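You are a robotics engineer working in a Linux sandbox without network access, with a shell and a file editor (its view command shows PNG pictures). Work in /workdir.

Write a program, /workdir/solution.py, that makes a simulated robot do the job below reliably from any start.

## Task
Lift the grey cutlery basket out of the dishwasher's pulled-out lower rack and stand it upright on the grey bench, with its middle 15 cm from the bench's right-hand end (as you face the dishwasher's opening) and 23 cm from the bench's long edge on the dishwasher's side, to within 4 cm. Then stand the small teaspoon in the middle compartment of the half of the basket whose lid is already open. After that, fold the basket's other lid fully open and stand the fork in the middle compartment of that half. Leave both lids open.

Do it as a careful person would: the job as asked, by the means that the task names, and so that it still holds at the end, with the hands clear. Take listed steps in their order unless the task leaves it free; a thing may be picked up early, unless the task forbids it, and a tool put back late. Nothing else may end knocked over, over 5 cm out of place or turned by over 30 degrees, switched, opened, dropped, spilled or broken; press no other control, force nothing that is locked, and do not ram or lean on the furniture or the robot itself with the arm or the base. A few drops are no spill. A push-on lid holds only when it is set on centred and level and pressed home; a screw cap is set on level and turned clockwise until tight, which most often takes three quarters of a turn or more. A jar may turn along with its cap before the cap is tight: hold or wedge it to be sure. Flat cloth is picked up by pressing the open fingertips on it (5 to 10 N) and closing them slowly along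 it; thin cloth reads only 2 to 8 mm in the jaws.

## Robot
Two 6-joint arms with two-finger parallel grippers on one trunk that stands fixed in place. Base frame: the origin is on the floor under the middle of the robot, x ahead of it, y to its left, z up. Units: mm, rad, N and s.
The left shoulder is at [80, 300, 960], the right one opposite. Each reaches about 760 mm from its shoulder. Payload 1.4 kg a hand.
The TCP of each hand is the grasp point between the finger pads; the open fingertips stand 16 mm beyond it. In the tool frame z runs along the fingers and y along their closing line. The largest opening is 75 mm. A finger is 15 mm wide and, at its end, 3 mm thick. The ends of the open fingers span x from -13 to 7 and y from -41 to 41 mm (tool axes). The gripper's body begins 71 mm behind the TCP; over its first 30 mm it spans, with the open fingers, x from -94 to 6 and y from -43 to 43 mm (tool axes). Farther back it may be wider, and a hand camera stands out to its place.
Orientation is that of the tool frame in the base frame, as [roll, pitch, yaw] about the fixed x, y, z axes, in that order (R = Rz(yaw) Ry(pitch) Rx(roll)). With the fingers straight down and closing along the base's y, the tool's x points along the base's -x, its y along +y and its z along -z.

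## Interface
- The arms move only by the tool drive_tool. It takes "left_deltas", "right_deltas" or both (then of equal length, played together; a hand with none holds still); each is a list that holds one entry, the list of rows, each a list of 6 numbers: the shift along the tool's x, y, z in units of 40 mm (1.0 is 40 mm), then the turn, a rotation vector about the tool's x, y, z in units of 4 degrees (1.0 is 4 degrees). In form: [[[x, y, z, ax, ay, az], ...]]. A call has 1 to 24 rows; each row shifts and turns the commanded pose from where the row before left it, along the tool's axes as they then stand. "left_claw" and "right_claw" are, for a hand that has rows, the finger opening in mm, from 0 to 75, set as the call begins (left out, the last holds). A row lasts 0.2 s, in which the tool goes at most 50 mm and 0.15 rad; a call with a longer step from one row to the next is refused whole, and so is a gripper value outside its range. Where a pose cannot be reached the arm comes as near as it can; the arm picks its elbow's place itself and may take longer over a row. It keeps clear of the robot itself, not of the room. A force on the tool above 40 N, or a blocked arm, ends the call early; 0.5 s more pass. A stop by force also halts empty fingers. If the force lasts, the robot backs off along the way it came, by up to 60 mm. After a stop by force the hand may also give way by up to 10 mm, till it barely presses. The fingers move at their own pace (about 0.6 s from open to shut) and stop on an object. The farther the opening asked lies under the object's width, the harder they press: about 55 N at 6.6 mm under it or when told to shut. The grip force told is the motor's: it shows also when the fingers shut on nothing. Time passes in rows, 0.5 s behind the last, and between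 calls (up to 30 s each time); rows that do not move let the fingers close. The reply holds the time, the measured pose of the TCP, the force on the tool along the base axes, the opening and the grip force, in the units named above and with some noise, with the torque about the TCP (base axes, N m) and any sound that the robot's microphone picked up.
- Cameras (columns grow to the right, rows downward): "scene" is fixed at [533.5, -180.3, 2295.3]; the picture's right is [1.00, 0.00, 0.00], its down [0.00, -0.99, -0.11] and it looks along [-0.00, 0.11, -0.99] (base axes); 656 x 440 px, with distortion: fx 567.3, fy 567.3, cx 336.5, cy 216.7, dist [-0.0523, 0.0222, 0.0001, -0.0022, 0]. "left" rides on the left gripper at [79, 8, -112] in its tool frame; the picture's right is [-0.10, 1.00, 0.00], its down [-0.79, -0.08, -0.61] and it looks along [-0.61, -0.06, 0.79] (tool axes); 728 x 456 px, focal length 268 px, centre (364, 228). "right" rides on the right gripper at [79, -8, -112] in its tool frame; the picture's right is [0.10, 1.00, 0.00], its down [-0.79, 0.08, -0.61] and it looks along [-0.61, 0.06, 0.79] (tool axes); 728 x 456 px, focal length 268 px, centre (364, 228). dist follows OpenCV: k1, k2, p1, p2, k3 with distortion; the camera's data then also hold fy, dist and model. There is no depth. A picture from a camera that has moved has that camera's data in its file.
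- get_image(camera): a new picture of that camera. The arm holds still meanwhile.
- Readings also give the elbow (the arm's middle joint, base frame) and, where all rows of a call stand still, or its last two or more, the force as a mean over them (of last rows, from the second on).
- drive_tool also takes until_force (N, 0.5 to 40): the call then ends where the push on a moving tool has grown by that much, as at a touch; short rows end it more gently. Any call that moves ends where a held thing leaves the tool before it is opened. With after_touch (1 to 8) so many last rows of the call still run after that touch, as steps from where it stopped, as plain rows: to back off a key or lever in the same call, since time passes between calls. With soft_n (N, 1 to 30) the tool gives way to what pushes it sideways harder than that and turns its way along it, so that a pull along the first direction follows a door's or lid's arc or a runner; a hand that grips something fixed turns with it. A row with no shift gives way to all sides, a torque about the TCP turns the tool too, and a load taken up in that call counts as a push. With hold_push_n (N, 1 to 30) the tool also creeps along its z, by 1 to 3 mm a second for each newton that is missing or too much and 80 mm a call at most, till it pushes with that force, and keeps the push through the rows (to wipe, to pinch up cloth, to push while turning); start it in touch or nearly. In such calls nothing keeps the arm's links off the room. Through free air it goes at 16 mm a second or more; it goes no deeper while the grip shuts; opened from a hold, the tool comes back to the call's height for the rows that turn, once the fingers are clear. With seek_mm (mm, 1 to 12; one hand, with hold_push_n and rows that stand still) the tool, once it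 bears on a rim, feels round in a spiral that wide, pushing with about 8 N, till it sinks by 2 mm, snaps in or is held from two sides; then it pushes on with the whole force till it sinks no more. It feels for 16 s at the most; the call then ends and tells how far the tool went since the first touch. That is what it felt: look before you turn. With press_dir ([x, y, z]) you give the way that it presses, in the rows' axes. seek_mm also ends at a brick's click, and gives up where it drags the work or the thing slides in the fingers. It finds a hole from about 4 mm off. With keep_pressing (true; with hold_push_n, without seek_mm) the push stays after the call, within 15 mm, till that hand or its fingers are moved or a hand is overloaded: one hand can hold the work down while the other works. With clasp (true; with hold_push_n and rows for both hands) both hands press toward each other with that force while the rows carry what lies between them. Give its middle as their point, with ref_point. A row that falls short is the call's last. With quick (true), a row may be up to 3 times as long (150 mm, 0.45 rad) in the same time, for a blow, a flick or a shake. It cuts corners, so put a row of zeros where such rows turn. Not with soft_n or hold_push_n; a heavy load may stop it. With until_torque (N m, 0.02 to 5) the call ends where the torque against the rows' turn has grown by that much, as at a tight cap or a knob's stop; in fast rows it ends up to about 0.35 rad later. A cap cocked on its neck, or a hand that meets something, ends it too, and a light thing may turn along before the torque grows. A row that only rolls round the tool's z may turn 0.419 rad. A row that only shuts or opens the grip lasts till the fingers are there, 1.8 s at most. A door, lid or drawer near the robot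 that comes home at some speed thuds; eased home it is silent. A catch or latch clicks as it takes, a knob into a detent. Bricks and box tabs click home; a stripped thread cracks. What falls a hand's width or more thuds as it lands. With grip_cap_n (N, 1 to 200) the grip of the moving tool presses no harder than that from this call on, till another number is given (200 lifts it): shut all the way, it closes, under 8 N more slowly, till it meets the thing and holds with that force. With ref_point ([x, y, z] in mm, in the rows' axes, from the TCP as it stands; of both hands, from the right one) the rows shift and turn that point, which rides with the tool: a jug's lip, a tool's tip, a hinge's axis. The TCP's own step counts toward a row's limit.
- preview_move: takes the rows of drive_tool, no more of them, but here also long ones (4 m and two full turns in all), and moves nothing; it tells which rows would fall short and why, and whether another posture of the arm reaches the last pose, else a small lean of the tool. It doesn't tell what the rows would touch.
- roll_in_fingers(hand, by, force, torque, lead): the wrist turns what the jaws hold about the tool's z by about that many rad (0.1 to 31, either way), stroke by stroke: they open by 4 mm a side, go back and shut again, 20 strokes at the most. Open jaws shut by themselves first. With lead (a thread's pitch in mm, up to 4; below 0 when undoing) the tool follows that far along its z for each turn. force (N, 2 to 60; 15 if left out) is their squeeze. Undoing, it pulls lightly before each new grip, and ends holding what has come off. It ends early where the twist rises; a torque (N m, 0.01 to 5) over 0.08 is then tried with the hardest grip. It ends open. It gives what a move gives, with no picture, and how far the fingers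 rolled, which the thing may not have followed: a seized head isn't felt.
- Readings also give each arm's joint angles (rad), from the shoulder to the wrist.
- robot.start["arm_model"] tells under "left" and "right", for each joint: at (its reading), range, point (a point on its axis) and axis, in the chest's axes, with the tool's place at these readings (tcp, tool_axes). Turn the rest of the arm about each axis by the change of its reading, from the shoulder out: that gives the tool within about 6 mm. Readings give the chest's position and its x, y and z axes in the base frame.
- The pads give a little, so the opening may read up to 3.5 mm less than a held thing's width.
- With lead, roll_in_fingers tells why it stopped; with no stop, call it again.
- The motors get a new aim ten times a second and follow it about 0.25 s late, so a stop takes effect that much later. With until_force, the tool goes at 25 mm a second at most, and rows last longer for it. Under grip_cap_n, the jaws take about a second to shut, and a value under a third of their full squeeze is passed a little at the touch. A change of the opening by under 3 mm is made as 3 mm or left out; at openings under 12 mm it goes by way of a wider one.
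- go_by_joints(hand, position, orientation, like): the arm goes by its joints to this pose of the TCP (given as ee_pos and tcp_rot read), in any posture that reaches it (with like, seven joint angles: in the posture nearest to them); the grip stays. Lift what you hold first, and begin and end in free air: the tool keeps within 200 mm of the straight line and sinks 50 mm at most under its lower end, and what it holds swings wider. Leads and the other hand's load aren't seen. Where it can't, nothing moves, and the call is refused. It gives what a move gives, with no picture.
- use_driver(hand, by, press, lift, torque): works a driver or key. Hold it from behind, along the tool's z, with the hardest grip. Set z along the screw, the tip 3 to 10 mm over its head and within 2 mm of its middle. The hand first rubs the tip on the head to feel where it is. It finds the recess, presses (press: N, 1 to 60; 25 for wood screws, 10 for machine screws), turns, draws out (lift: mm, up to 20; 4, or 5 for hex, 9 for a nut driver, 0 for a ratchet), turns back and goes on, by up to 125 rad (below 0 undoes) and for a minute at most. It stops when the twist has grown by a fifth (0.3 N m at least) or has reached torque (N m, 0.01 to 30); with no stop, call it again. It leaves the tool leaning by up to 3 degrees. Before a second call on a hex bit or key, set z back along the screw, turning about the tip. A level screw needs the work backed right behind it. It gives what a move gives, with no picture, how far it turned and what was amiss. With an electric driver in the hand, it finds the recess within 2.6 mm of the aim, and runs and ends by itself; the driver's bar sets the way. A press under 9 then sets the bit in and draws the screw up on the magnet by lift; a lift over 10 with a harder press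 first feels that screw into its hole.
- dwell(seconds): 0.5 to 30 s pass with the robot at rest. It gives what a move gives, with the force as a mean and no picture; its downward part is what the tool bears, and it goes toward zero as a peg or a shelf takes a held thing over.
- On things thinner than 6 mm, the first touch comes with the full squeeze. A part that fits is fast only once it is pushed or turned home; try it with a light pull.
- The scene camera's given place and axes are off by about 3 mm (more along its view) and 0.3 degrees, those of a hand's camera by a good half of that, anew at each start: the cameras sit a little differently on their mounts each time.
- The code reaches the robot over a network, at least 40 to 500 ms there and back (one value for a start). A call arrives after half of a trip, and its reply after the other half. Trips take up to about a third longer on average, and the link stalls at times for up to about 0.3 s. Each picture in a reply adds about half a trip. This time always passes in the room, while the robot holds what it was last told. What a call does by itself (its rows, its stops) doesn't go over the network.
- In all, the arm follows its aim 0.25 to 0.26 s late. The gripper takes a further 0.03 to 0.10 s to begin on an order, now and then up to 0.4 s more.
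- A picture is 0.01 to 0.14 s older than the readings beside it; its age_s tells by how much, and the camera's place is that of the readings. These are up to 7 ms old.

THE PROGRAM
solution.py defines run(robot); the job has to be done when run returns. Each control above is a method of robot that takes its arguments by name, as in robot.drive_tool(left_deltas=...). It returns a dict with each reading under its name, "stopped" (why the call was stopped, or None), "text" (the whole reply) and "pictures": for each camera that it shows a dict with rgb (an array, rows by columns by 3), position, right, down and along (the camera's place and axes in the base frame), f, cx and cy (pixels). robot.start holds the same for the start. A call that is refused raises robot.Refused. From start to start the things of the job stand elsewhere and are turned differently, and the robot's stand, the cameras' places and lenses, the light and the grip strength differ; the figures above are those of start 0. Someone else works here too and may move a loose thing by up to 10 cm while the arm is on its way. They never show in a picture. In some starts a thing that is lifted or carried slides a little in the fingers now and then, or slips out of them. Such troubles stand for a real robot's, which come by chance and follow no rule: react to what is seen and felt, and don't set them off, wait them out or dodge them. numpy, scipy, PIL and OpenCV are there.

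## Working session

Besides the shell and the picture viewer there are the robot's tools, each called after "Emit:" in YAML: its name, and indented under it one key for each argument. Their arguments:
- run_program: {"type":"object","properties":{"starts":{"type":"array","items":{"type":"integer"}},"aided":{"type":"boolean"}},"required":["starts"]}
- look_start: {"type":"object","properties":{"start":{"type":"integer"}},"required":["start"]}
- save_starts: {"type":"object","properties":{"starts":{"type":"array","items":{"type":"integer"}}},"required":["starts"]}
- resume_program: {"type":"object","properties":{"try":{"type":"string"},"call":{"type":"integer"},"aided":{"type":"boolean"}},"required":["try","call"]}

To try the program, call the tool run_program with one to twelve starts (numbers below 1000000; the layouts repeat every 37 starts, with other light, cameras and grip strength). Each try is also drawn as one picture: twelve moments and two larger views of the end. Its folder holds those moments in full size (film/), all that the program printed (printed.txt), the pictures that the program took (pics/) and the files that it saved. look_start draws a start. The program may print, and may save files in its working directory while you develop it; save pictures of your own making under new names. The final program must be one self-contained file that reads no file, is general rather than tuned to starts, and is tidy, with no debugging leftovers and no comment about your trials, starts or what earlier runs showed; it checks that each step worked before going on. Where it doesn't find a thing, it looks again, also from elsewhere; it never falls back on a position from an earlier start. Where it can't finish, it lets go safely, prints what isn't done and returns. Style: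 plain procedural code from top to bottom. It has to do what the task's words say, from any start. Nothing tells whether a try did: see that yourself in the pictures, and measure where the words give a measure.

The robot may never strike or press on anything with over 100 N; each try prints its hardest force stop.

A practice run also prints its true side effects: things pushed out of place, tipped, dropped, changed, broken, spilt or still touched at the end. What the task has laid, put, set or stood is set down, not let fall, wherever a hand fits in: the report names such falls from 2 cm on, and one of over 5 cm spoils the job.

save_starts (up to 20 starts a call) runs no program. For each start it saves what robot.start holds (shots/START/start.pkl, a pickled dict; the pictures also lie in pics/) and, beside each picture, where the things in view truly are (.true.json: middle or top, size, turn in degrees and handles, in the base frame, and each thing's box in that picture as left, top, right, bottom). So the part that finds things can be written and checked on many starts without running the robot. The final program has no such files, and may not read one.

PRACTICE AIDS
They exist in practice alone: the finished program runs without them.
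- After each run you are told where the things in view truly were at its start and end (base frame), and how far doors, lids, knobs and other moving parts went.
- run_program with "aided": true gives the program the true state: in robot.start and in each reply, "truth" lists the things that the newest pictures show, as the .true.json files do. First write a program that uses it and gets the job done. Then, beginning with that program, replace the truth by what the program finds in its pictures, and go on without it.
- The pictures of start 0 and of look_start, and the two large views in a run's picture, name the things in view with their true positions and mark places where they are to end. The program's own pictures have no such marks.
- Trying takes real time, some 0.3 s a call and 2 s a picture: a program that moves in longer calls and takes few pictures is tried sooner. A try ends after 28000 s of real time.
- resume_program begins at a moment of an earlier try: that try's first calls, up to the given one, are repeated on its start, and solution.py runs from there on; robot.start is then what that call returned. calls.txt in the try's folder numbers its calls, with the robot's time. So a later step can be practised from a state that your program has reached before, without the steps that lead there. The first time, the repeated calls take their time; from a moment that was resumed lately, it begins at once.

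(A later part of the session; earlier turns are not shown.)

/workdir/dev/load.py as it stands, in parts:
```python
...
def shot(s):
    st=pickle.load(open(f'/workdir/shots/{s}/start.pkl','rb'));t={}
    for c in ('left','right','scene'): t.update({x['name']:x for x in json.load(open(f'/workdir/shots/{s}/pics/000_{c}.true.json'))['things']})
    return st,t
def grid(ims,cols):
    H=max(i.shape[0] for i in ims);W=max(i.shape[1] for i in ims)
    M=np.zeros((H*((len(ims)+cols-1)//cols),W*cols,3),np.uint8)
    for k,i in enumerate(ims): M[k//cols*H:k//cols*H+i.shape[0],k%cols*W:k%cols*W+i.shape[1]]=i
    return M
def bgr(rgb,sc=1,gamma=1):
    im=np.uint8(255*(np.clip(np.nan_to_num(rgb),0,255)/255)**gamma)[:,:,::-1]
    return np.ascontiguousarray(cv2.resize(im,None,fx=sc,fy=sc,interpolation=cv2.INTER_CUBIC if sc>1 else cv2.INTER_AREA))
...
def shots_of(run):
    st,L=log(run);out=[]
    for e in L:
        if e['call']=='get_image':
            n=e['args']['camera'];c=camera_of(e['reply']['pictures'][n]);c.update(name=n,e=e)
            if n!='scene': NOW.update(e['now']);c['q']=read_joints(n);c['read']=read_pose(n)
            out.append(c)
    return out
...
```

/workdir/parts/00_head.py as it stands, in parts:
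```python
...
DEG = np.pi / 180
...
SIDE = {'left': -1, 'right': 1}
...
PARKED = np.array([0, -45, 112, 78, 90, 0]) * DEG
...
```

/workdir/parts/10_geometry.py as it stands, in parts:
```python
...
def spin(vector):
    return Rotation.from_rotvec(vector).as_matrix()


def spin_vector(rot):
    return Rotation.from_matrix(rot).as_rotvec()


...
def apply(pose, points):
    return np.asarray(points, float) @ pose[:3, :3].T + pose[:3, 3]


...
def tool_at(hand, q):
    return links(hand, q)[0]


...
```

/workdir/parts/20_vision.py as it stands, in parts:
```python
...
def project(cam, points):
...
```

```bash
cd /workdir && cat dev/mk.sh dev/log_tail.py dev/load.py dev/e4.py dev/fake.py
```

```text
#!/bin/bash
# mk.sh [extra files]: development build
cd /workdir; cat parts/[0-9]*.py "$@" dev/log_tail.py > solution.py; python3 -m py_compile solution.py


# ---- development only
import pickle as _pickle, traceback as _tb
np.set_printoptions(precision=1, suppress=True, linewidth=170)
_LOG = []
class _Spy:
    def __init__(s, robot): s.r = robot; s.start = robot.start; s.Refused = robot.Refused; s.n = 0
    def __getattr__(s, name):
        def call(**k):
            r = getattr(s.r, name)(**k); s.n += 1
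            import copy, sys
            f = sys._getframe(1); where = []
            while f and f.f_code.co_name != 'run': where.append(f.f_code.co_name); f = f.f_back
            _LOG.append(dict(n=s.n, call=name, args=k, reply=r, now={a: b for a, b in NOW.items() if a not in ('pictures', 'truth')}, arm=copy.deepcopy(ARM), world=copy.deepcopy({a: b for a, b in WORLD.items() if a != 'robot'}), where=where[::-1]))
            return r
        return call
def show(hand, tag=''):
    T, A = tool_now(hand), tool_aimed(hand)
    print(len(_LOG), tag, hand[0], 't', NOW['t'], 'p', T[:3, 3], 'err', T[:3, 3] - A[:3, 3], spin_vector(T[:3, :3] @ A[:3, :3].T) / DEG, 'F', NOW[hand + '_force'], 'open', NOW[hand + '_opening'])
_run = run
def run(robot):
    try: _run(_Spy(robot))
    except Exception: print(_tb.format_exc())
    finally: _pickle.dump((robot.start, _LOG), open('log.pkl', 'wb'))
"""Loads the parts into one namespace, for offline tests."""
import glob,pickle,json,sys,time
for f in sorted(glob.glob('/workdir/parts/[0-9]*.py')): exec(compile(open(f).read(),f,'exec'))
np.set_printoptions(precision=1,suppress=True,linewidth=170)
def shot(s):
    st=pickle.load(open(f'/workdir/shots/{s}/start.pkl','rb'));t={}
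    for c in ('left','right','scene'): t.update({x['name']:x for x in json.load(open(f'/workdir/shots/{s}/pics/000_{c}.true.json'))['things']})
    return st,t
def grid(ims,cols):
    H=max(i.shape[0] for i in ims);W=max(i.shape[1] for i in ims)
    M=np.zeros((H*((len(ims)+cols-1)//cols),W*cols,3),np.uint8)
    for k,i in enumerate(ims): M[k//cols*H:k//cols*H+i.shape[0],k%cols*W:k%cols*W+i.shape[1]]=i
    return M
def bgr(rgb,sc=1,gamma=1):
    im=np.uint8(255*(np.clip(np.nan_to_num(rgb),0,255)/255)**gamma)[:,:,::-1]
    return np.ascontiguousarray(cv2.resize(im,None,fx=sc,fy=sc,interpolation=cv2.INTER_CUBIC if sc>1 else cv2.INTER_AREA))
def draw(img,c,P,col=(0,0,255),sc=1):
    P=np.asarray(P,float);Q=np.concatenate([np.linspace(a,b,12) for a,b in zip(P,P[1:])]) if len(P)>1 else P
    ok=apply(inv(c['pose']),Q)[:,2]>5
    uv=(project(c,Q[ok])+.5)*sc-.5
    if len(uv)>1: cv2.polylines(img,[np.int32(np.clip(uv,-1e4,1e4)*16)],False,col,1,cv2.LINE_AA,4)
    elif len(uv): cv2.circle(img,tuple(np.int32(uv[0]*16).tolist()),32,col,-1,cv2.LINE_AA,4)
def ticks(im,x0,y0,res,step=20):
    im=np.ascontiguousarray(im)
    for x in range(int(np.ceil(x0/step)*step),int(x0+im.shape[1]*res),step):
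        cv2.putText(im,str(x),(int((x-x0)/res),10),0,.35,(0,255,255))
        for y in range(int(np.ceil(y0/step)*step),int(y0+im.shape[0]*res),step):
            cv2.drawMarker(im,(int((x-x0)/res),int((y-y0)/res)),(0,0,255),cv2.MARKER_CROSS,5);cv2.putText(im,str(y),(0,int((y-y0)/res)),0,.35,(0,255,255))
    return im
def wrapd(a): return (a+180)%360-180
def log(run):
    return pickle.load(open(glob.glob(f'/workdir/runs/{int(run):03d}_*/log.pkl')[0],'rb'))
def shots_of(run):
    st,L=log(run);out=[]
    for e in L:
        if e['call']=='get_image':
            n=e['args']['camera'];c=camera_of(e['reply']['pictures'][n]);c.update(name=n,e=e)
            if n!='scene': NOW.update(e['now']);c['q']=read_joints(n);c['read']=read_pose(n)
            out.append(c)
    return out
def truth(r): return {t['name']:t for t in r.get('truth',[])}
def dots(im,c,P,col=(0,0,255),sc=1):
    for uv in project(c,P): cv2.circle(im,tuple(np.int32(np.clip(((uv+.5)*sc-.5)*16,-3e4,3e4)).tolist()),12,col,-1,cv2.LINE_AA,4)
def draw_basket(im,c,B,sc=1,col=(0,0,255)):
    y=np.linspace(-112.2,112.2,15);z=BAR_MIDDLE+5.7-BAR_BOW*(y/POST)**2
    for x in(-10.2,10.2): draw(im,c,apply(B,np.vstack([[x,-112.2,131],np.c_[0*y+x,y,z],[x,112.2,131]])),col,sc)
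    draw(im,c,apply(B,[[81,-112,127],[81,112,127],[-81,112,127],[-81,-112,127],[81,-112,127]]),(0,255,0),sc)
def run(robot):
    NOW.update(robot.start); WORLD.update(robot=robot, lying={}, standing={})
    for h in SIDE:
        ARM[h] = dict(offset=np.zeros(6), claw=75, load=NO_LOAD); rest_where_it_is(h)
    cam = camera_of(robot.start['pictures']['scene'])
    WORLD['washer'], WORLD['basket'] = find_dishwasher(cam); WORLD['bench'] = find_bench(cam, WORLD['washer']); WORLD['lids'] = {1: 0, -1: LID_OPEN}
    for h in SIDE: park(h); show(h, 'parked'); robot.get_image(camera=h)
    robot.get_image(camera='scene')
    T = {t['name']: t for t in robot.start['truth']}
    rng = np.random.default_rng(0)
    for h, target, dist, n in (('right', apply(WORLD['basket'], [0, 0, 190]), (190, 330), 14), ('left', (np.array(T['teaspoon']['centre']) + T['fork']['centre']) / 2, (210, 330), 16)):
        N = 4000
        R = Rotation.random(N, random_state=1).as_matrix()
        eye = target - R @ unit(np.array([-.25, 0, 1])) * rng.uniform(*dist, (N, 1))
        P = pose_of(eye - R @ [79, 0, -112], R)
        good = (ease(h, P[:, None], obstacles(h), 75) > 40) & (eye[:, 2] > target[2] + (130 if h == 'left' else -20))
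        print(h, good.sum())
        for pose in P[good][:n]:
            try: travel(h, pose, within=1.5)
            except Setback as e: print(e); continue
            show(h); robot.get_image(camera=h)
        park(h)
"""Dry run: kinematic stand-in for the robot."""
import sys,pickle,runpy,json,numpy as np
from scipy.spatial.transform import Rotation as Rot
s=sys.argv[1] if len(sys.argv)>1 else 0
st=pickle.load(open(f'/workdir/shots/{s}/start.pkl','rb'));st['truth']=json.load(open(f'/workdir/shots/{s}/pics/000_scene.true.json'))['things']
g=runpy.run_path('/workdir/solution.py')
class Robot:
    start=st; Refused=KeyboardInterrupt
    def __init__(s): s.r=dict(st)
    def drive_tool(s,**k):
        r=dict(s.r)
        for h in ('left','right'):
            if h+'_deltas' not in k: continue
            p=np.array(r[h+'_ee_pos']);R=Rot.from_euler('xyz',r[h+'_tcp_rot']).as_matrix()
            for row in k[h+'_deltas'][0]:
                p=p+R@np.array(row[:3])*40;R=R@Rot.from_rotvec(np.radians(row[3:])*4).as_matrix();r['t']=round(r['t']+.2,1)
            r[h+'_ee_pos']=list(p);r[h+'_tcp_rot']=list(Rot.from_matrix(R).as_euler('xyz'))
        s.r=r;return r
    def get_image(s,camera): return s.r
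    def dwell(s,**k): return s.r
import os;os.chdir('/tmp');g['run'](Robot())
```

```bash
cd /workdir && cat dev/t2.py dev/t5.py dev/t8.py dev/t9.py dev/e3.py; ls runs runs/*008*; ls runs/*008*/* | head -80; cat shots/0/pics/000_scene.true.json
```

```text
from load import *
E=[]
for s in range(37):
    st,t=shot(s);c=camera_of(st['pictures']['scene']);t0=time.time();row=[]
    for it in range(2):
        w,b=find_dishwasher(c);tb=t['cutlery basket'];be=t['loading bench'];Rw=turn(2,(be['yaw']+180)*DEG)
        cor=find_bench(c,w);tc=be['top']+Rw@[-820,-365,0]
        row+=[*(b[:2,3]-tb['centre'][:2]),*(cor[:3,3]-tc)[:2]]
        if it==0:
            v,C=camera_twist(c,[heading(w[:,0]),heading(cor[:,0])]);c['pose'][:3,:3]=spin(v)@c['pose'][:3,:3]
    print(s,np.array(row),(v/DEG).round(2).tolist(),(np.sqrt(np.diag(C))/DEG).round(2).tolist(),round(time.time()-t0,2));E.append(row)
print(np.mean(E,0),np.std(E,0))
from load import *
ims=[]
for s in range(37):
    st,t=shot(s);c=camera_of(st['pictures']['scene']);t0=time.time();o=[]
    w,b=find_dishwasher(c);cor=find_bench(c,w)
    def ok(P):
        p=apply(inv(cor),P);d=apply(inv(w),P)
        return (p[...,0]>0)&(p[...,0]<800)&(p[...,1]>0)&(p[...,1]<730)&~((abs(d[...,0])<290)&(d[...,1]<130))
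    for n in CUTLERY:
        r=find_piece(c,n,apply(cor,[300,400,0]),400,ok,.1)
        if r is None: o.append('none');continue
        _,a,sc,P=r
        o+=[n[0],round(a,2),round(sc,2)]
        if n in t: o+=[(P[:2,3]-t[n]['centre'][:2]).round(),round(wrapd(heading(P[:,0])/DEG-t[n]['yaw']))]
        im=bgr(plan_view(c,shifted(P,[0,0,7]),np.arange(-125,125,1),np.arange(-40,40,1)));cv2.putText(im,f'{s} {n[0]} {a:.2f} {sc:.2f}',(2,12),0,.45,(0,255,255));ims.append(im)
    print(s,*o,round(time.time()-t0,1))
cv2.imwrite('view/a.png',grid(ims,6))
from load import *
C=shots_of(8);st,L=log(8);T=truth(st);B=upright([696,-236,837],165*DEG);ims=[];out=[]
for c in C:
    h=c['name']
    if h=='scene': continue
    v,cov=camera_twist(c,[0,-15*DEG]);tcp=c['read'][:3,3]
    M=pose_of(tcp,spin(v))@pose_of(-tcp);c['pose']=M@c['pose'];d=None
    im=bgr(c['rgb'],1,.7)
    if h=='right':
        b=fit_basket([c],B,[12,12,12,.003,.003,.01])
        if b is not None: d=apply(B,[0,0,213])-apply(b,[0,0,213]);draw_basket(im,c,b)
        ds=[d]
    else:
        ds=[]
        for n in CUTLERY:
            F=upright([*T[n]['centre'][:2],710],T[n]['yaw']*DEG)
            r=find_piece(c,n,F[:3,3],30,lambda P:np.ones(P.shape[:2],bool),8)
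            if r is not None and r[1]>.3: ds.append(F[:3,3]-r[3][:3,3]);dots(im,c,apply(r[3],outline_of(n)[0]))
    print(h[0],(c['q']/DEG).round(),'rot',v/DEG,'tcp shift',*ds);ims.append(cv2.resize(im,None,fx=.6,fy=.6,interpolation=cv2.INTER_AREA));out.append((h,c['q'],v,ds))
pickle.dump(out,open('dev/c008.pkl','wb'))
cv2.imwrite('view/a.png',grid(ims[2:14]+ims[16:28],4))
from load import *
import inspect
src=open('parts/20_vision.py').read();i=src.index('def fit_basket');j=src.index('def teal_bars')
exec(src[i:j].replace("    return found if close","    return found,points,error\n    return found if close"))
C=shots_of(8);out=pickle.load(open('dev/c008.pkl','rb'));B=upright([696,-236,837],165*DEG);ims=[]
C=[c for c in C if c['name']!='scene']
for c,(h,q,v,ds) in list(zip(C,out))[2:14]:
    tcp=c['read'][:3,3];c['pose']=pose_of(tcp,spin(v))@pose_of(-tcp)@c['pose'];im=bgr(c['rgb'],1,.6)
    b,P,e=fit_basket([c],B,[12,12,12,.003,.003,.01]);draw_basket(im,c,b)
    print(apply(B,[0,0,213])-apply(b,[0,0,213]),np.percentile(e,[10,25,50,75,90]))
    for p,x in zip(apply(b,P),e): dots(im,c,p[None],(0,255,255) if abs(x)<1 else (255,0,255) if x>0 else (255,0,0))
    ims.append(im[:300,100:700])
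cv2.imwrite('view/a.png',grid(ims,3))
def transfer():
    h='right'
    go(h,[280,-300,1000],tol=0); swing(h,[330,-280,1130],frame(dirn(0,-40),dirn(0,-90)),tol=0)
    z=dirn(0,-3); R=frame(z,dirn(90,0)); bar=np.array([696,-236,1049.+6])
    swing(h,bar-z*150+[0,0,20],R,tol=0)
    go(h,bar-z*70,claw=55)
    go(h,bar-z*6,step=15)
    play(h,[AIM[h]],claw=0)
    go(h,aim(h)[0]+[0,0,30],step=10,tol=6)
    go(h,aim(h)[0]+[-15,4,140],step=15,tol=6)
    go(h,[560,-200,1225],step=20,tol=0)
    R2=frame(dirn(78,-6),dirn(168,0))
    go(h,[315,-45,1200],R2,step=20,tol=6)
    go(h,[315,-45,965],step=20)
    go(h,aim(h)[0]+[0,0,-48],step=4,tol=0); show(h,'down')
    play(h,[AIM[h]],claw=50); show(h,'open')
    go(h,np.r_[pose(h)[0][:2],928],frame(dirn(78,-15),dirn(168,0)),tol=0); show(h,'free')
    go(h,aim(h)[0]-dirn(78,-15)*60,frame(dirn(78,-25),dirn(168,0)),tol=0); show(h,'back')
def run(robot):
    begin(robot)
    try:
        transfer(); snap('right')
        h='right'
        go(h,[290,-170,1020],frame(dirn(60,-45),dirn(150,0)),claw=75); snap('right')
        go(h,[290,-170,1020],frame(dirn(60,-55),dirn(60,-90))); snap('right')
        swing(h,[300,-300,1020],frame(dirn(0,-70),dirn(0,-180))); snap('right'); snap('scene')
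        h='left'
        go(h,[400,300,960],tol=0)
        rng=np.random.default_rng(1); t=np.array([322,-46,850.]); n=0
        while n<22:
            c=t+dirn(rng.uniform(0,200),rng.uniform(25,88))*rng.uniform(230,340)
            p,R=look(c,t,rng.normal(size=3),rng.uniform(8,25)); q=ik(h,p,R,.12)
            if q is None or p[2]<975 or c[2]<975 or p[1]<-90 or c[0]<170: continue
            qs=[AIM[h]+(q-AIM[h])*k/20 for k in range(21)]
            pts=np.array([[P+Q@v for v in ([0,0,16],[79,0,-112],[-94,0,-71],[-44,0,-166])] for P,Q in (fk(h,x) for x in qs)])
            if pts[2:,:,2].min()<955 or pts[...,1].min()<-120: continue
            swing(h,p,R,tol=0); snap('left'); n+=1
        swing(h,*best_look(h,[360,230,1080],[410,-80,1120]),tol=0); show(h)
        swing('right',[470,-60,1120],frame(dirn(15,0),dirn(0,-90)),tol=0); snap('left'); snap('scene')
        play('right',[AIM['right']],claw=0); snap('left'); snap('right')
        swing('right',[470,-60,1120],frame(dirn(15,0),dirn(105,0)),tol=0); snap('left'); snap('scene')
    finally: dump()
runs:
003_start0
004_start0
005_start0
006_start0
007_start0
008_start21

runs/008_start21:
calls.txt
film
film.png
log.pkl
pics
printed.txt
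solution.py
runs/008_start21/calls.txt
runs/008_start21/film.png
runs/008_start21/log.pkl
runs/008_start21/printed.txt
runs/008_start21/solution.py

runs/008_start21/film:
00_0s.png
01_6s.png
02_25s.png
03_39s.png
04_55s.png
05_66s.png
06_86s.png
07_98s.png
08_123s.png
09_142s.png
10_172s.png
11_186s.png

runs/008_start21/pics:
000_left.json
000_left.png
000_right.json
000_right.png
000_scene.json
000_scene.png
002_left.json
002_left.png
005_right.json
005_right.png
006_scene.json
006_scene.png
012_right.json
012_right.png
018_right.json
018_right.png
022_right.json
022_right.png
025_right.json
025_right.png
029_right.json
029_right.png
035_right.json
035_right.png
039_right.json
039_right.png
048_right.json
048_right.png
055_right.json
055_right.png
062_right.json
062_right.png
066_right.json
066_right.png
070_right.json
070_right.png
073_right.json
073_right.png
078_right.json
078_right.png
084_left.json
084_left.png
088_left.json
088_left.png
091_left.json
091_left.png
097_left.json
097_left.png
103_left.json
103_left.png
105_left.json
105_left.png
110_left.json
110_left.png
114_left.json
114_left.png
118_left.json
118_left.png
121_left.json
{"time_s": 0.0, "things": [{"name": "cutlery basket", "centre": [696.0, -236.0, 946.0], "size": [164.0, 227.0, 219.0], "yaw": 165.0, "tilt": 0, "foot_top_z": [837.0, 1056.0], "handles": [[696.0, -236.0, 1049.0]], "box": [360, 245, 453, 357]}, {"name": "loading bench", "top": [1000.0, 85.0, 710.0], "size": [1620.0, 710.0], "yaw": -180.0}, {"name": "teaspoon", "centre": [428.0, 250.0, 717.0], "size": [140.0, 29.0, 14.0], "yaw": -57.0, "tilt": 0, "foot_top_z": [710.0, 724.0], "handles": [[417.0, 266.0, 717.0]], "box": [286, 105, 315, 145]}, {"name": "right basket lid", "centre": [649.0, -224.0, 965.0], "handles": [[612.0, -214.0, 965.0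]], "moves": "turns", "axis": [0.26, 0.97, 0.0], "pivot": [685.0, -233.0, 965.0], "now": -0.0, "shut_open": [0.0, 86.0], "box": [363, 251, 413, 340]}, {"name": "fork", "centre": [223.0, 226.0, 721.0], "size": [195.0, 25.0, 22.0], "yaw": 66.0, "tilt": 0, "foot_top_z": [710.0, 732.0], "handles": [[212.0, 201.0, 717.0]], "box": [213, 100, 245, 164]}, {"name": "basket middle right well", "top": [659.0, -226.0, 840.0], "size": [72.0, 56.0], "yaw": 165.0}, {"name": "steel dishwasher lower rack", "centre": [710.0, -292.0, 880.0], "handles": [[766.0, -88.0, 1020.0]], "moves": "slides", "axis": [0.26, 0.97, 0.0], "now": 525.0, "shut_open": [0.0, 525.0], "box": [274, 214, 537, 446]}, {"name": "left basket lid", "centre": [710.0, -240.0, 1001.0], "handles": [[713.0, -240.0, 1040.0]], "moves": "turns", "axis": [-0.26, -0.97, 0.0], "pivot": [708.0, -239.0, 965.0], "now": 86.0, "shut_open": [0.0, 86.0], "box": [406, 261, 430, 348]}, {"name": "steel dishwasher door", "centre": [717.0, -266.0, 764.0], "handles": [[776.0, -44.0, 742.0], [801.0, 47.0, 766.0]], "moves": "turns", "axis": [-0.97, 0.26, 0.0], "pivot": [640.0, -557.0, 785.0], "now": 90.0, "shut_open": [0.0, 90.0], "box": [268, 164, 540, 446]}]}
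```

View /workdir/start0/pics/000_scene.png

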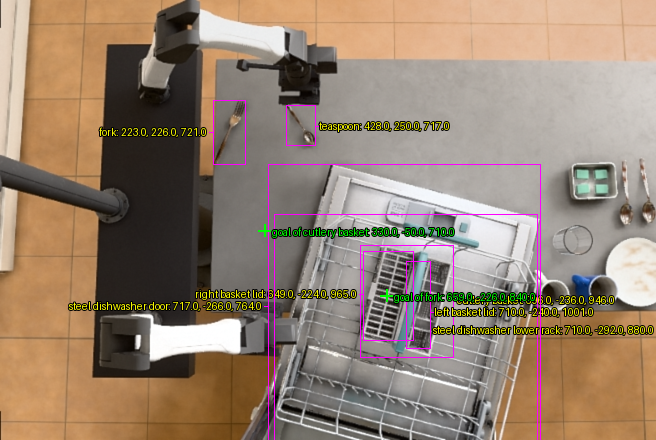

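```bash
cd /workdir && cat > dev/t10.py <<'E'
from load import *
for s in range(37):
    st,t=shot(s)
    print(s,*[f"{n[0]} {t[n]['centre'][:2]} {t[n]['yaw']}" if n in t else n+' ?' for n in ('teaspoon','fork')], t['cutlery basket']['centre'],t['cutlery basket']['yaw'],[n for n in t if n not in('teaspoon','fork','cutlery basket','loading bench','right basket lid','left basket lid','basket middle right well','steel dishwasher lower rack','steel dishwasher door')])
E
python3 dev/t10.py; python3 - <<'E'
import pickle,numpy as np
np.set_printoptions(precision=1,suppress=True,linewidth=170)
for h,q,v,ds in pickle.load(open('/workdir/dev/c008.pkl','rb')): print(h,np.degrees(q).round(),np.degrees(v),ds)
E
```

```text
0 t [428.0, 250.0] -57.0 f [223.0, 226.0] 66.0 [696.0, -236.0, 946.0] 165.0 []
1 t [551.0, 193.0] -163.0 f [263.0, 297.0] -30.0 [696.0, -236.0, 946.0] 165.0 []
2 t [483.0, 158.0] 2.0 f [302.0, 244.0] 28.0 [696.0, -236.0, 946.0] 165.0 []
3 t [379.0, 312.0] -120.0 f [251.0, 341.0] -117.0 [696.0, -236.0, 946.0] 165.0 []
4 t [581.0, 223.0] -78.0 f [258.0, 313.0] 10.0 [696.0, -236.0, 946.0] 165.0 ['basket middle left well']
5 t [509.0, 199.0] 136.0 f [321.0, 310.0] -20.0 [696.0, -286.0, 946.0] 165.0 []
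6 t [407.0, 204.0] 101.0 f [243.0, 157.0] 91.0 [696.0, -286.0, 946.0] 165.0 ['basket middle left well']
7 t [405.0, 310.0] -151.0 f [251.0, 178.0] -131.0 [696.0, -236.0, 946.0] 165.0 []
8 t [559.0, 200.0] 11.0 f [334.0, 124.0] 3.0 [696.0, -236.0, 946.0] 165.0 ['basket middle left well']
9 t [460.0, 351.0] 83.0 f [241.0, 358.0] -93.0 [696.0, -236.0, 946.0] 165.0 []
10 t [532.0, 216.0] -155.0 f [263.0, 296.0] -104.0 [696.0, -236.0, 946.0] 165.0 []
11 t [474.0, 171.0] 64.0 f [317.0, 237.0] 13.0 [696.0, -286.0, 946.0] 165.0 []
12 t [393.0, 112.0] 73.0 f [332.0, 281.0] -153.0 [746.0, -286.0, 946.0] 165.0 []
13 t [599.0, 150.0] 82.0 f [289.0, 130.0] -168.0 [696.0, -286.0, 946.0] 165.0 []
14 t [522.0, 174.0] -40.0 f [261.0, 250.0] 146.0 [696.0, -236.0, 946.0] 165.0 []
15 t [540.0, 179.0] 167.0 f [286.0, 297.0] -140.0 [696.0, -286.0, 946.0] 165.0 []
16 t [463.0, 281.0] 61.0 f [405.0, 75.0] -169.0 [746.0, -286.0, 946.0] 165.0 ['basket middle left well']
17 t [413.0, 182.0] -103.0 f [229.0, 208.0] -56.0 [696.0, -236.0, 946.0] 165.0 []
18 t [531.0, 215.0] -27.0 f [332.0, 277.0] -175.0 [696.0, -286.0, 946.0] 165.0 []
19 t [319.0, 130.0] -177.0 f [360.0, 285.0] 112.0 [696.0, -236.0, 946.0] 165.0 []
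20 t [566.0, 270.0] 33.0 f [263.0, 344.0] -84.0 [696.0, -236.0, 946.0] 165.0 []
21 t [476.0, 231.0] -117.0 f [309.0, 191.0] 81.0 [696.0, -236.0, 946.0] 165.0 []
22 t [562.0, -62.0] 178.0 f [373.0, -83.0] 131.0 [361.0, -695.0, 946.0] 120.0 ['steel dishwasher tablet cover']
23 t [547.0, -156.0] -123.0 f [419.0, 12.0] 76.0 [361.0, -695.0, 946.0] 120.0 ['steel dishwasher tablet cover']
24 t [278.0, 169.0] -91.0 f [333.0, 355.0] -134.0 [696.0, -236.0, 946.0] 165.0 []
25 t [520.0, 236.0] 125.0 f [272.0, 141.0] 10.0 [696.0, -236.0, 946.0] 165.0 []
26 t [429.0, 256.0] -68.0 f [284.0, 285.0] 126.0 [696.0, -236.0, 946.0] 165.0 ['basket middle left well']
27 t [587.0, 198.0] -49.0 f [366.0, 210.0] 9.0 [746.0, -236.0, 946.0] 165.0 []
28 t [430.0, 254.0] 95.0 f [281.0, 247.0] 43.0 [696.0, -286.0, 946.0] 165.0 []
29 t [296.0, 141.0] 147.0 f [354.0, 324.0] -179.0 [696.0, -236.0, 946.0] 165.0 []
30 t [515.0, 154.0] 17.0 f [371.0, 304.0] -16.0 [696.0, -236.0, 946.0] 165.0 []
31 t [529.0, 275.0] -152.0 f [263.0, 296.0] 17.0 [696.0, -236.0, 946.0] 165.0 []
32 t [470.0, 103.0] -15.0 f [436.0, 266.0] -42.0 [696.0, -286.0, 946.0] 165.0 ['basket middle left well']
33 t [379.0, 327.0] -96.0 f [250.0, 313.0] 90.0 [696.0, -236.0, 946.0] 165.0 []
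34 t [333.0, 172.0] 9.0 f [348.0, 281.0] 150.0 [696.0, -236.0, 946.0] 165.0 []
35 t [483.0, 217.0] 71.0 f [242.0, 243.0] 87.0 [696.0, -236.0, 946.0] 165.0 []
36 t [441.0, 156.0] -153.0 f [265.0, 232.0] 148.0 [696.0, -236.0, 946.0] 165.0 []
left [  0. -45. 112.  78.  90.  -0.] [ 0.4 -6.6 -2.1] [array([11.2, -4.2, -1.7])]
right [  1. -45. 112.  78.  90.   1.] [-0.3  4.5 -0.4] [None]
right [ 25.   5. 108.   1. 136.  78.] [-2.1  4.3 -0.8] [array([10.6, -7.4, -9.3])]
right [ -5.  18.  98.  -4.  48. -75.] [ 0.7  5.7 -1. ] [None]
right [ 21.  -6. 123. -14. 121.  29.] [-1.8  4.7 -0.8] [None]
right [ 26.   6. 115. -16. 126. -32.] [-2.3  4.4 -1.1] [None]
right [ 21.  17.  97.   4. 112. -91.] [-1.9  4.9 -0.6] [None]
right [  9.   6. 124. -30. 108.  63.] [-0.5  5.1 -0.9] [None]
right [-10.  -1. 120. -11.  69.  77.] [ 1.2  5.4 -1.1] [None]
right [  26.   25.   67.   46.  124. -103.] [-3.1  4.1 -0.6] [array([ 0.9,  1.5, -6.9])]
right [ -1.  26.  71.  29.  58. -70.] [-0.3  5.9 -1. ] [None]
right [ -1.   3.  92.  27.  70. -80.] [-0.1  6.  -1. ] [None]
right [ 17.  17.  65.  52. 102. -92.] [-2.1  4.7 -0.7] [array([  2.6,  -3.4, -15.1])]
right [ -11.    8.  109.   -1.   46. -100.] [ 0.9  5.8 -0.9] [None]
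right [ 28.  23.  77.  28. 129. -75.] [-2.8  4.2 -0.5] [array([  8.5,  -1.9, -13.1])]
right [-11.  34.  41.  57.  58.   5.] [ 0.8  5.6 -1. ] [None]
left [ 36.  38.  78.  72. 109. -13.] [-4.1 -3.3 -1.3] [array([-5. , -9.9, -2.9])]
left [ -3.  18. 128.  19.  54. -53.] [-0.4 -6.7 -2. ] [array([ 27. , -12.2,  -8.4])]
left [-13.  29. 104.  50.  66.  40.] [ 0.7 -6.8 -1.4] [array([-0.5,  6.6, -1.6])]
left [ 54.  42.  95.  67. 121. -88.] [-4.9 -1.1 -0.4] []
left [ 19.  40.  82.  68. 105.  65.] [-2.5 -4.3 -1.5] [array([-3.1, -6.7,  0.8])]
left [ 37.  34.  89.  64. 119.  45.] [-3.7 -2.7 -1.4] [array([-5.2, -8.9, -2.7])]
left [-27.  32. 101.  66.  58.  76.] [ 2.1 -6.9 -1.2] [array([-6.7,  8.5,  3.1])]
left [ 15.  -6. 139.  29.  80. -90.] [-1.9 -5.7 -2. ] [array([-0.6, -9.8,  2.2])]
left [-13.  46.  88.  58.  61.  20.] [ 0.5 -7.2 -1.3] [array([-1.8,  6.4, -2.9])]
left [ 12.  -2. 154.  -1.  72. -82.] [-1.3 -6.  -2.1] []
left [ 25.  29. 105.  39. 101.  -8.] [-3.3 -4.2 -2. ] [array([ 0.9, -6.3,  2. ])]
left [ -2.  28. 112.  34.  78.  38.] [-0.6 -6.3 -1.9] [array([0.6, 2.7, 2.7])]
left [ -6.   3. 126.  38.  77.  57.] [ 0.5 -5.9 -2.1] [array([2.5, 2.4, 1.4])]
left [ -3.  22. 119.  26.  65.  -7.] [-0.  -6.5 -1.6] [array([8.9, 1.3, 0.3])]
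left [ 35.  38.  99.  42. 120.  15.] [-4.5  2.2 -5.3] []
left [ -2.  11. 136.  11.  60. -38.] [ 0.1 -6.6 -2.3] []
```

```bash
cd /workdir && python3 dev/t8.py > /dev/null; cat > dev/t11.py <<'E'
from load import *
D=pickle.load(open('dev/c008.pkl','rb'))
for hand in SIDE:
    rows=[r for r in D if r[0]==hand]
    def res(x,show=False):
        out=[]
        for h,q,v,ds in rows:
            T0=tool_at(h,q);T1=tool_at(h,q+x[:6]*DEG)
            rv=spin_vector(T1[:3,:3]@spin(x[6:9]*DEG)@T0[:3,:3].T);d=T1[:3,3]-T0[:3,3]+T1[:3,:3]@x[9:12]
            out+=list((rv-v)/DEG/0.2)
            for s in ds:
                if s is not None: out+=list((d-s)/3)
            if show: print((rv-v)/DEG,'pred',d,'meas',*ds)
        return np.r_[out,x[:6]/4,x[6:9]/.2,x[9:12]/2]
    f=least_squares(res,np.zeros(12),loss='soft_l1');print(hand,f.x.round(2).tolist());res(f.x,True)
    for nm,q in(('start',np.array([0,.466,1.627,1.047,1.571,0]) if hand=='left' else np.array([0,.138,2.066,.934,1.571,0])),('parked',PARKED)): print(nm,tool_at(hand,q+f.x[:6]*DEG)[:3,3]-tool_at(hand,q)[:3,3])
E
python3 dev/t11.py
```

```text
left [-0.31, -3.32, 5.45, -7.65, -1.11, -2.16, 0.06, -0.2, 0.0, -0.81, 0.07, -3.6]
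[ 0.   0.8 -0. ] pred [14.1 -0.7 -4.5] meas [11.2 -4.2 -1.7]
[-0.   0.1 -0.3] pred [ 5.9 -5.3 -3.8] meas [-5.  -9.9 -2.9]
[ 0.  -0.1  0.3] pred [1.4 1.3 6.3] meas [ 27.  -12.2  -8.4]
[-0.2  0.1 -0.1] pred [ 1.7  2.7 -0.2] meas [-0.5  6.6 -1.6]
[ 0.2 -0.  -0.5] pred [-1.6 -2.9 -5.2] meas
[-0.2 -0.2 -0.2] pred [ 6.7 -2.9  0. ] meas [-3.1 -6.7  0.8]
[-0.  -0.3 -0.2] pred [ 3.5 -4.2 -2.3] meas [-5.2 -8.9 -2.7]
[-0.2  0.2  0.1] pred [-1.   2.2 -1.4] meas [-6.7  8.5  3.1]
[-0.1  0.1 -0.1] pred [ 1.6 -2.4  2.4] meas [-0.6 -9.8  2.2]
[-0.3  0.3 -0. ] pred [ 4.2  3.7 -0.4] meas [-1.8  6.4 -2.9]
[-0.  0.  0.] pred [-2.6 -0.6  9.1] meas
[ 0.3 -0.3 -0. ] pred [ 4.3 -2.3  2. ] meas [ 0.9 -6.3  2. ]
[0.1 0.1 0. ] pred [2.2 1.5 3.7] meas [0.6 2.7 2.7]
[-0.2 -0.3  0.2] pred [ 0.2  1.1 -0.3] meas [2.5 2.4 1.4]
[-0.2 -0.1 -0.2] pred [2.1 2.  3.7] meas [8.9 1.3 0.3]
[ 1.1 -5.5  3.6] pred [ 2.5 -3.1  1.2] meas
[-0.3 -0.1  0.4] pred [0.  1.2 6.4] meas
start [ 6.8  0.3 -5.5]
parked [15.9 -0.7 -7.9]
right [0.41, 2.72, -3.19, 5.83, 1.21, 0.62, -0.02, -0.04, 0.01, 2.02, -3.46, 6.39]
[-0.5  0.8 -0.4] pred [-11.8  -5.9  -5. ] meas [-17.7  -6.   -6.7]
[-0.1  0.  -0.1] pred [  5.6  -1.  -22. ] meas [  9.3  -6.4 -20.3]
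[-0.3  0.   0.1] pred [ 10.5   2.1 -22.6] meas None
[ 0.1  0.  -0.1] pred [  7.1  -2.3 -20.5] meas [  7.4  -4.5 -22.1]
[0.2 0.1 0.3] pred [  7.7  -2.8 -16.4] meas [  8.7  -1.2 -18.6]
[ 0.  -0.1 -0.3] pred [  7.9  -0.6 -18.1] meas None
[-0.   0.  -0.1] pred [ 11.7   0.4 -26.6] meas [  6.3   3.7 -27.7]
[-0.2  0.   0.1] pred [ 10.4   2.1 -22.6] meas [ 12.8   3.1 -23.8]
[ 0.3  0.1 -0.2] pred [  3.7  -2.  -14.8] meas [  6.7  -3.7 -14.2]
[ 0.1 -0.2  0.2] pred [  3.3   1.3 -24. ] meas None
[-0.  -0.4  0.1] pred [  5.5  -0.5 -19.6] meas None
[ 0.1  0.2 -0.2] pred [  2.2  -2.5 -17.8] meas [  2.6  -3.4 -15.1]
[-0.  -0.1  0.1] pred [ 11.5   1.7 -19.7] meas None
[ 0.1  0.  -0.3] pred [  4.3  -3.  -13.2] meas [  8.5  -1.9 -13. ]
[-0.2  0.   0.2] pred [ -3.6   2.4 -24.7] meas [ -2.7   0.1 -17. ]
start [-9.1 -1.3  5. ]
parked [-13.4  -2.2   1.8]
```

```bash
cd /workdir && ls runs/007_start0/pics/*.png | head -40; cat dev/mont.py; python3 dev/mont.py view/a.png 3 0.75 $(ls runs/007_start0/pics/*_right.png | sed -n 2,5p) $(ls runs/007_start0/pics/*_left.png | sed -n 2,9p)
```

```text
runs/007_start0/pics/000_left.png
runs/007_start0/pics/000_right.png
runs/007_start0/pics/000_scene.png
runs/007_start0/pics/030_right.png
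runs/007_start0/pics/034_right.png
runs/007_start0/pics/039_right.png
runs/007_start0/pics/043_right.png
runs/007_start0/pics/044_scene.png
runs/007_start0/pics/048_left.png
runs/007_start0/pics/050_left.png
runs/007_start0/pics/053_left.png
runs/007_start0/pics/057_left.png
runs/007_start0/pics/059_left.png
runs/007_start0/pics/063_left.png
runs/007_start0/pics/065_left.png
runs/007_start0/pics/067_left.png
runs/007_start0/pics/070_left.png
runs/007_start0/pics/074_left.png
runs/007_start0/pics/078_left.png
runs/007_start0/pics/080_left.png
runs/007_start0/pics/082_left.png
runs/007_start0/pics/085_left.png
runs/007_start0/pics/089_left.png
runs/007_start0/pics/091_left.png
runs/007_start0/pics/095_left.png
runs/007_start0/pics/097_left.png
runs/007_start0/pics/100_left.png
runs/007_start0/pics/103_left.png
runs/007_start0/pics/106_left.png
runs/007_start0/pics/108_left.png
runs/007_start0/pics/113_left.png
runs/007_start0/pics/114_scene.png
runs/007_start0/pics/116_left.png
runs/007_start0/pics/117_right.png
runs/007_start0/pics/119_left.png
runs/007_start0/pics/120_scene.png
import sys,cv2,numpy as np,glob
# mont.py out cols scale files...
out,cols,sc=sys.argv[1],int(sys.argv[2]),float(sys.argv[3])
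ims=[]
for f in sys.argv[4:]:
    i=cv2.imread(f);i=cv2.resize(i,None,fx=sc,fy=sc,interpolation=cv2.INTER_AREA if sc<1 else cv2.INTER_CUBIC)
    cv2.putText(i,f.split('/')[-1][:-4],(4,14),0,0.45,(0,0,255),1);ims.append(i)
H=max(i.shape[0] for i in ims);W=max(i.shape[1] for i in ims)
rows=(len(ims)+cols-1)//cols
M=np.zeros((H*rows,W*cols,3),np.uint8)
for k,i in enumerate(ims): M[k//cols*H:k//cols*H+i.shape[0],k%cols*W:k%cols*W+i.shape[1]]=i
cv2.imwrite(out,M)
```

View /workdir/view/a.png

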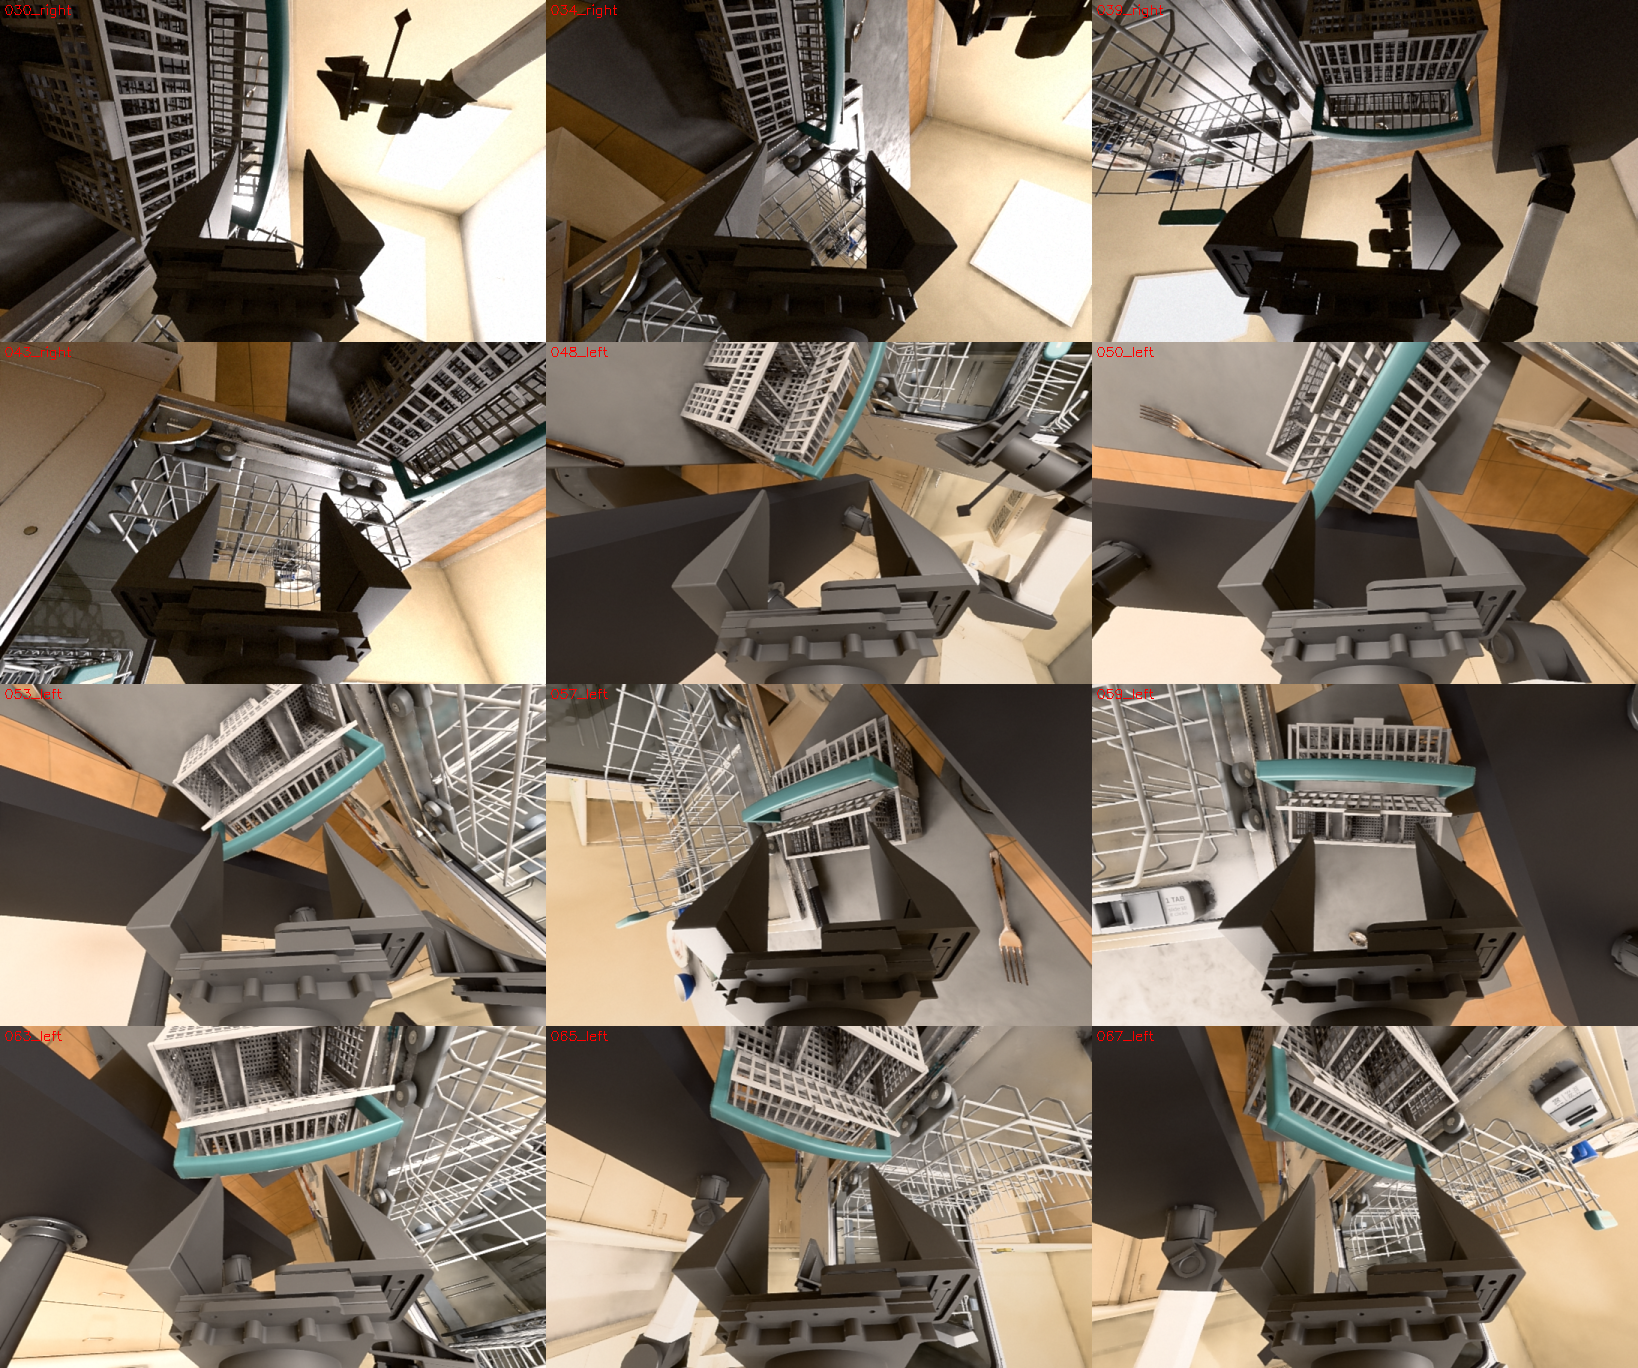

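```bash
cd /workdir && cat > dev/t12.py <<'E'
from load import *
C=shots_of(8);ims=[]
def own_hand(cam,tool,claw):
    mask=np.zeros(cam['rgb'].shape[:2],np.uint8)
    finger=np.array([[8,-1,18],[8,6,18],[-10,-1,18],[8,30,-50],[8,22,-75],[8,-1,-75],[-95,-1,-55],[-95,-1,-75]])+[0,claw/2,0]
    body=np.array([[x,y,z] for x in(-95,8) for y in(-58,58) for z in(-68,-150)])
    for part in (finger,finger*[1,-1,1],body):
        cv2.fillConvexPoly(mask,cv2.convexHull(np.int32(project(cam,apply(tool,part)))),1)
    return mask>0
for c in (C[1],C[3],C[18],C[22]):
    m=own_hand(c,c['read'],75);im=bgr(c['rgb'],1,.5);cv2.drawContours(im,cv2.findContours(np.uint8(m),0,1)[0],-1,(0,0,255));ims.append(im)
import json
for f,claw in(('030_right',50),('117_right',0)):
    j=json.load(open(f'runs/007_start0/pics/{f}.json'));im=cv2.imread(f'runs/007_start0/pics/{f}.png');c=dict(C[1]);m=own_hand(c,c['read'],claw);im=bgr(im[:,:,::-1],1,.5);cv2.drawContours(im,cv2.findContours(np.uint8(m),0,1)[0],-1,(0,0,255));ims.append(im)
cv2.imwrite('view/a.png',grid(ims,2))
E
python3 dev/t12.py
```

```text
(no output)
```

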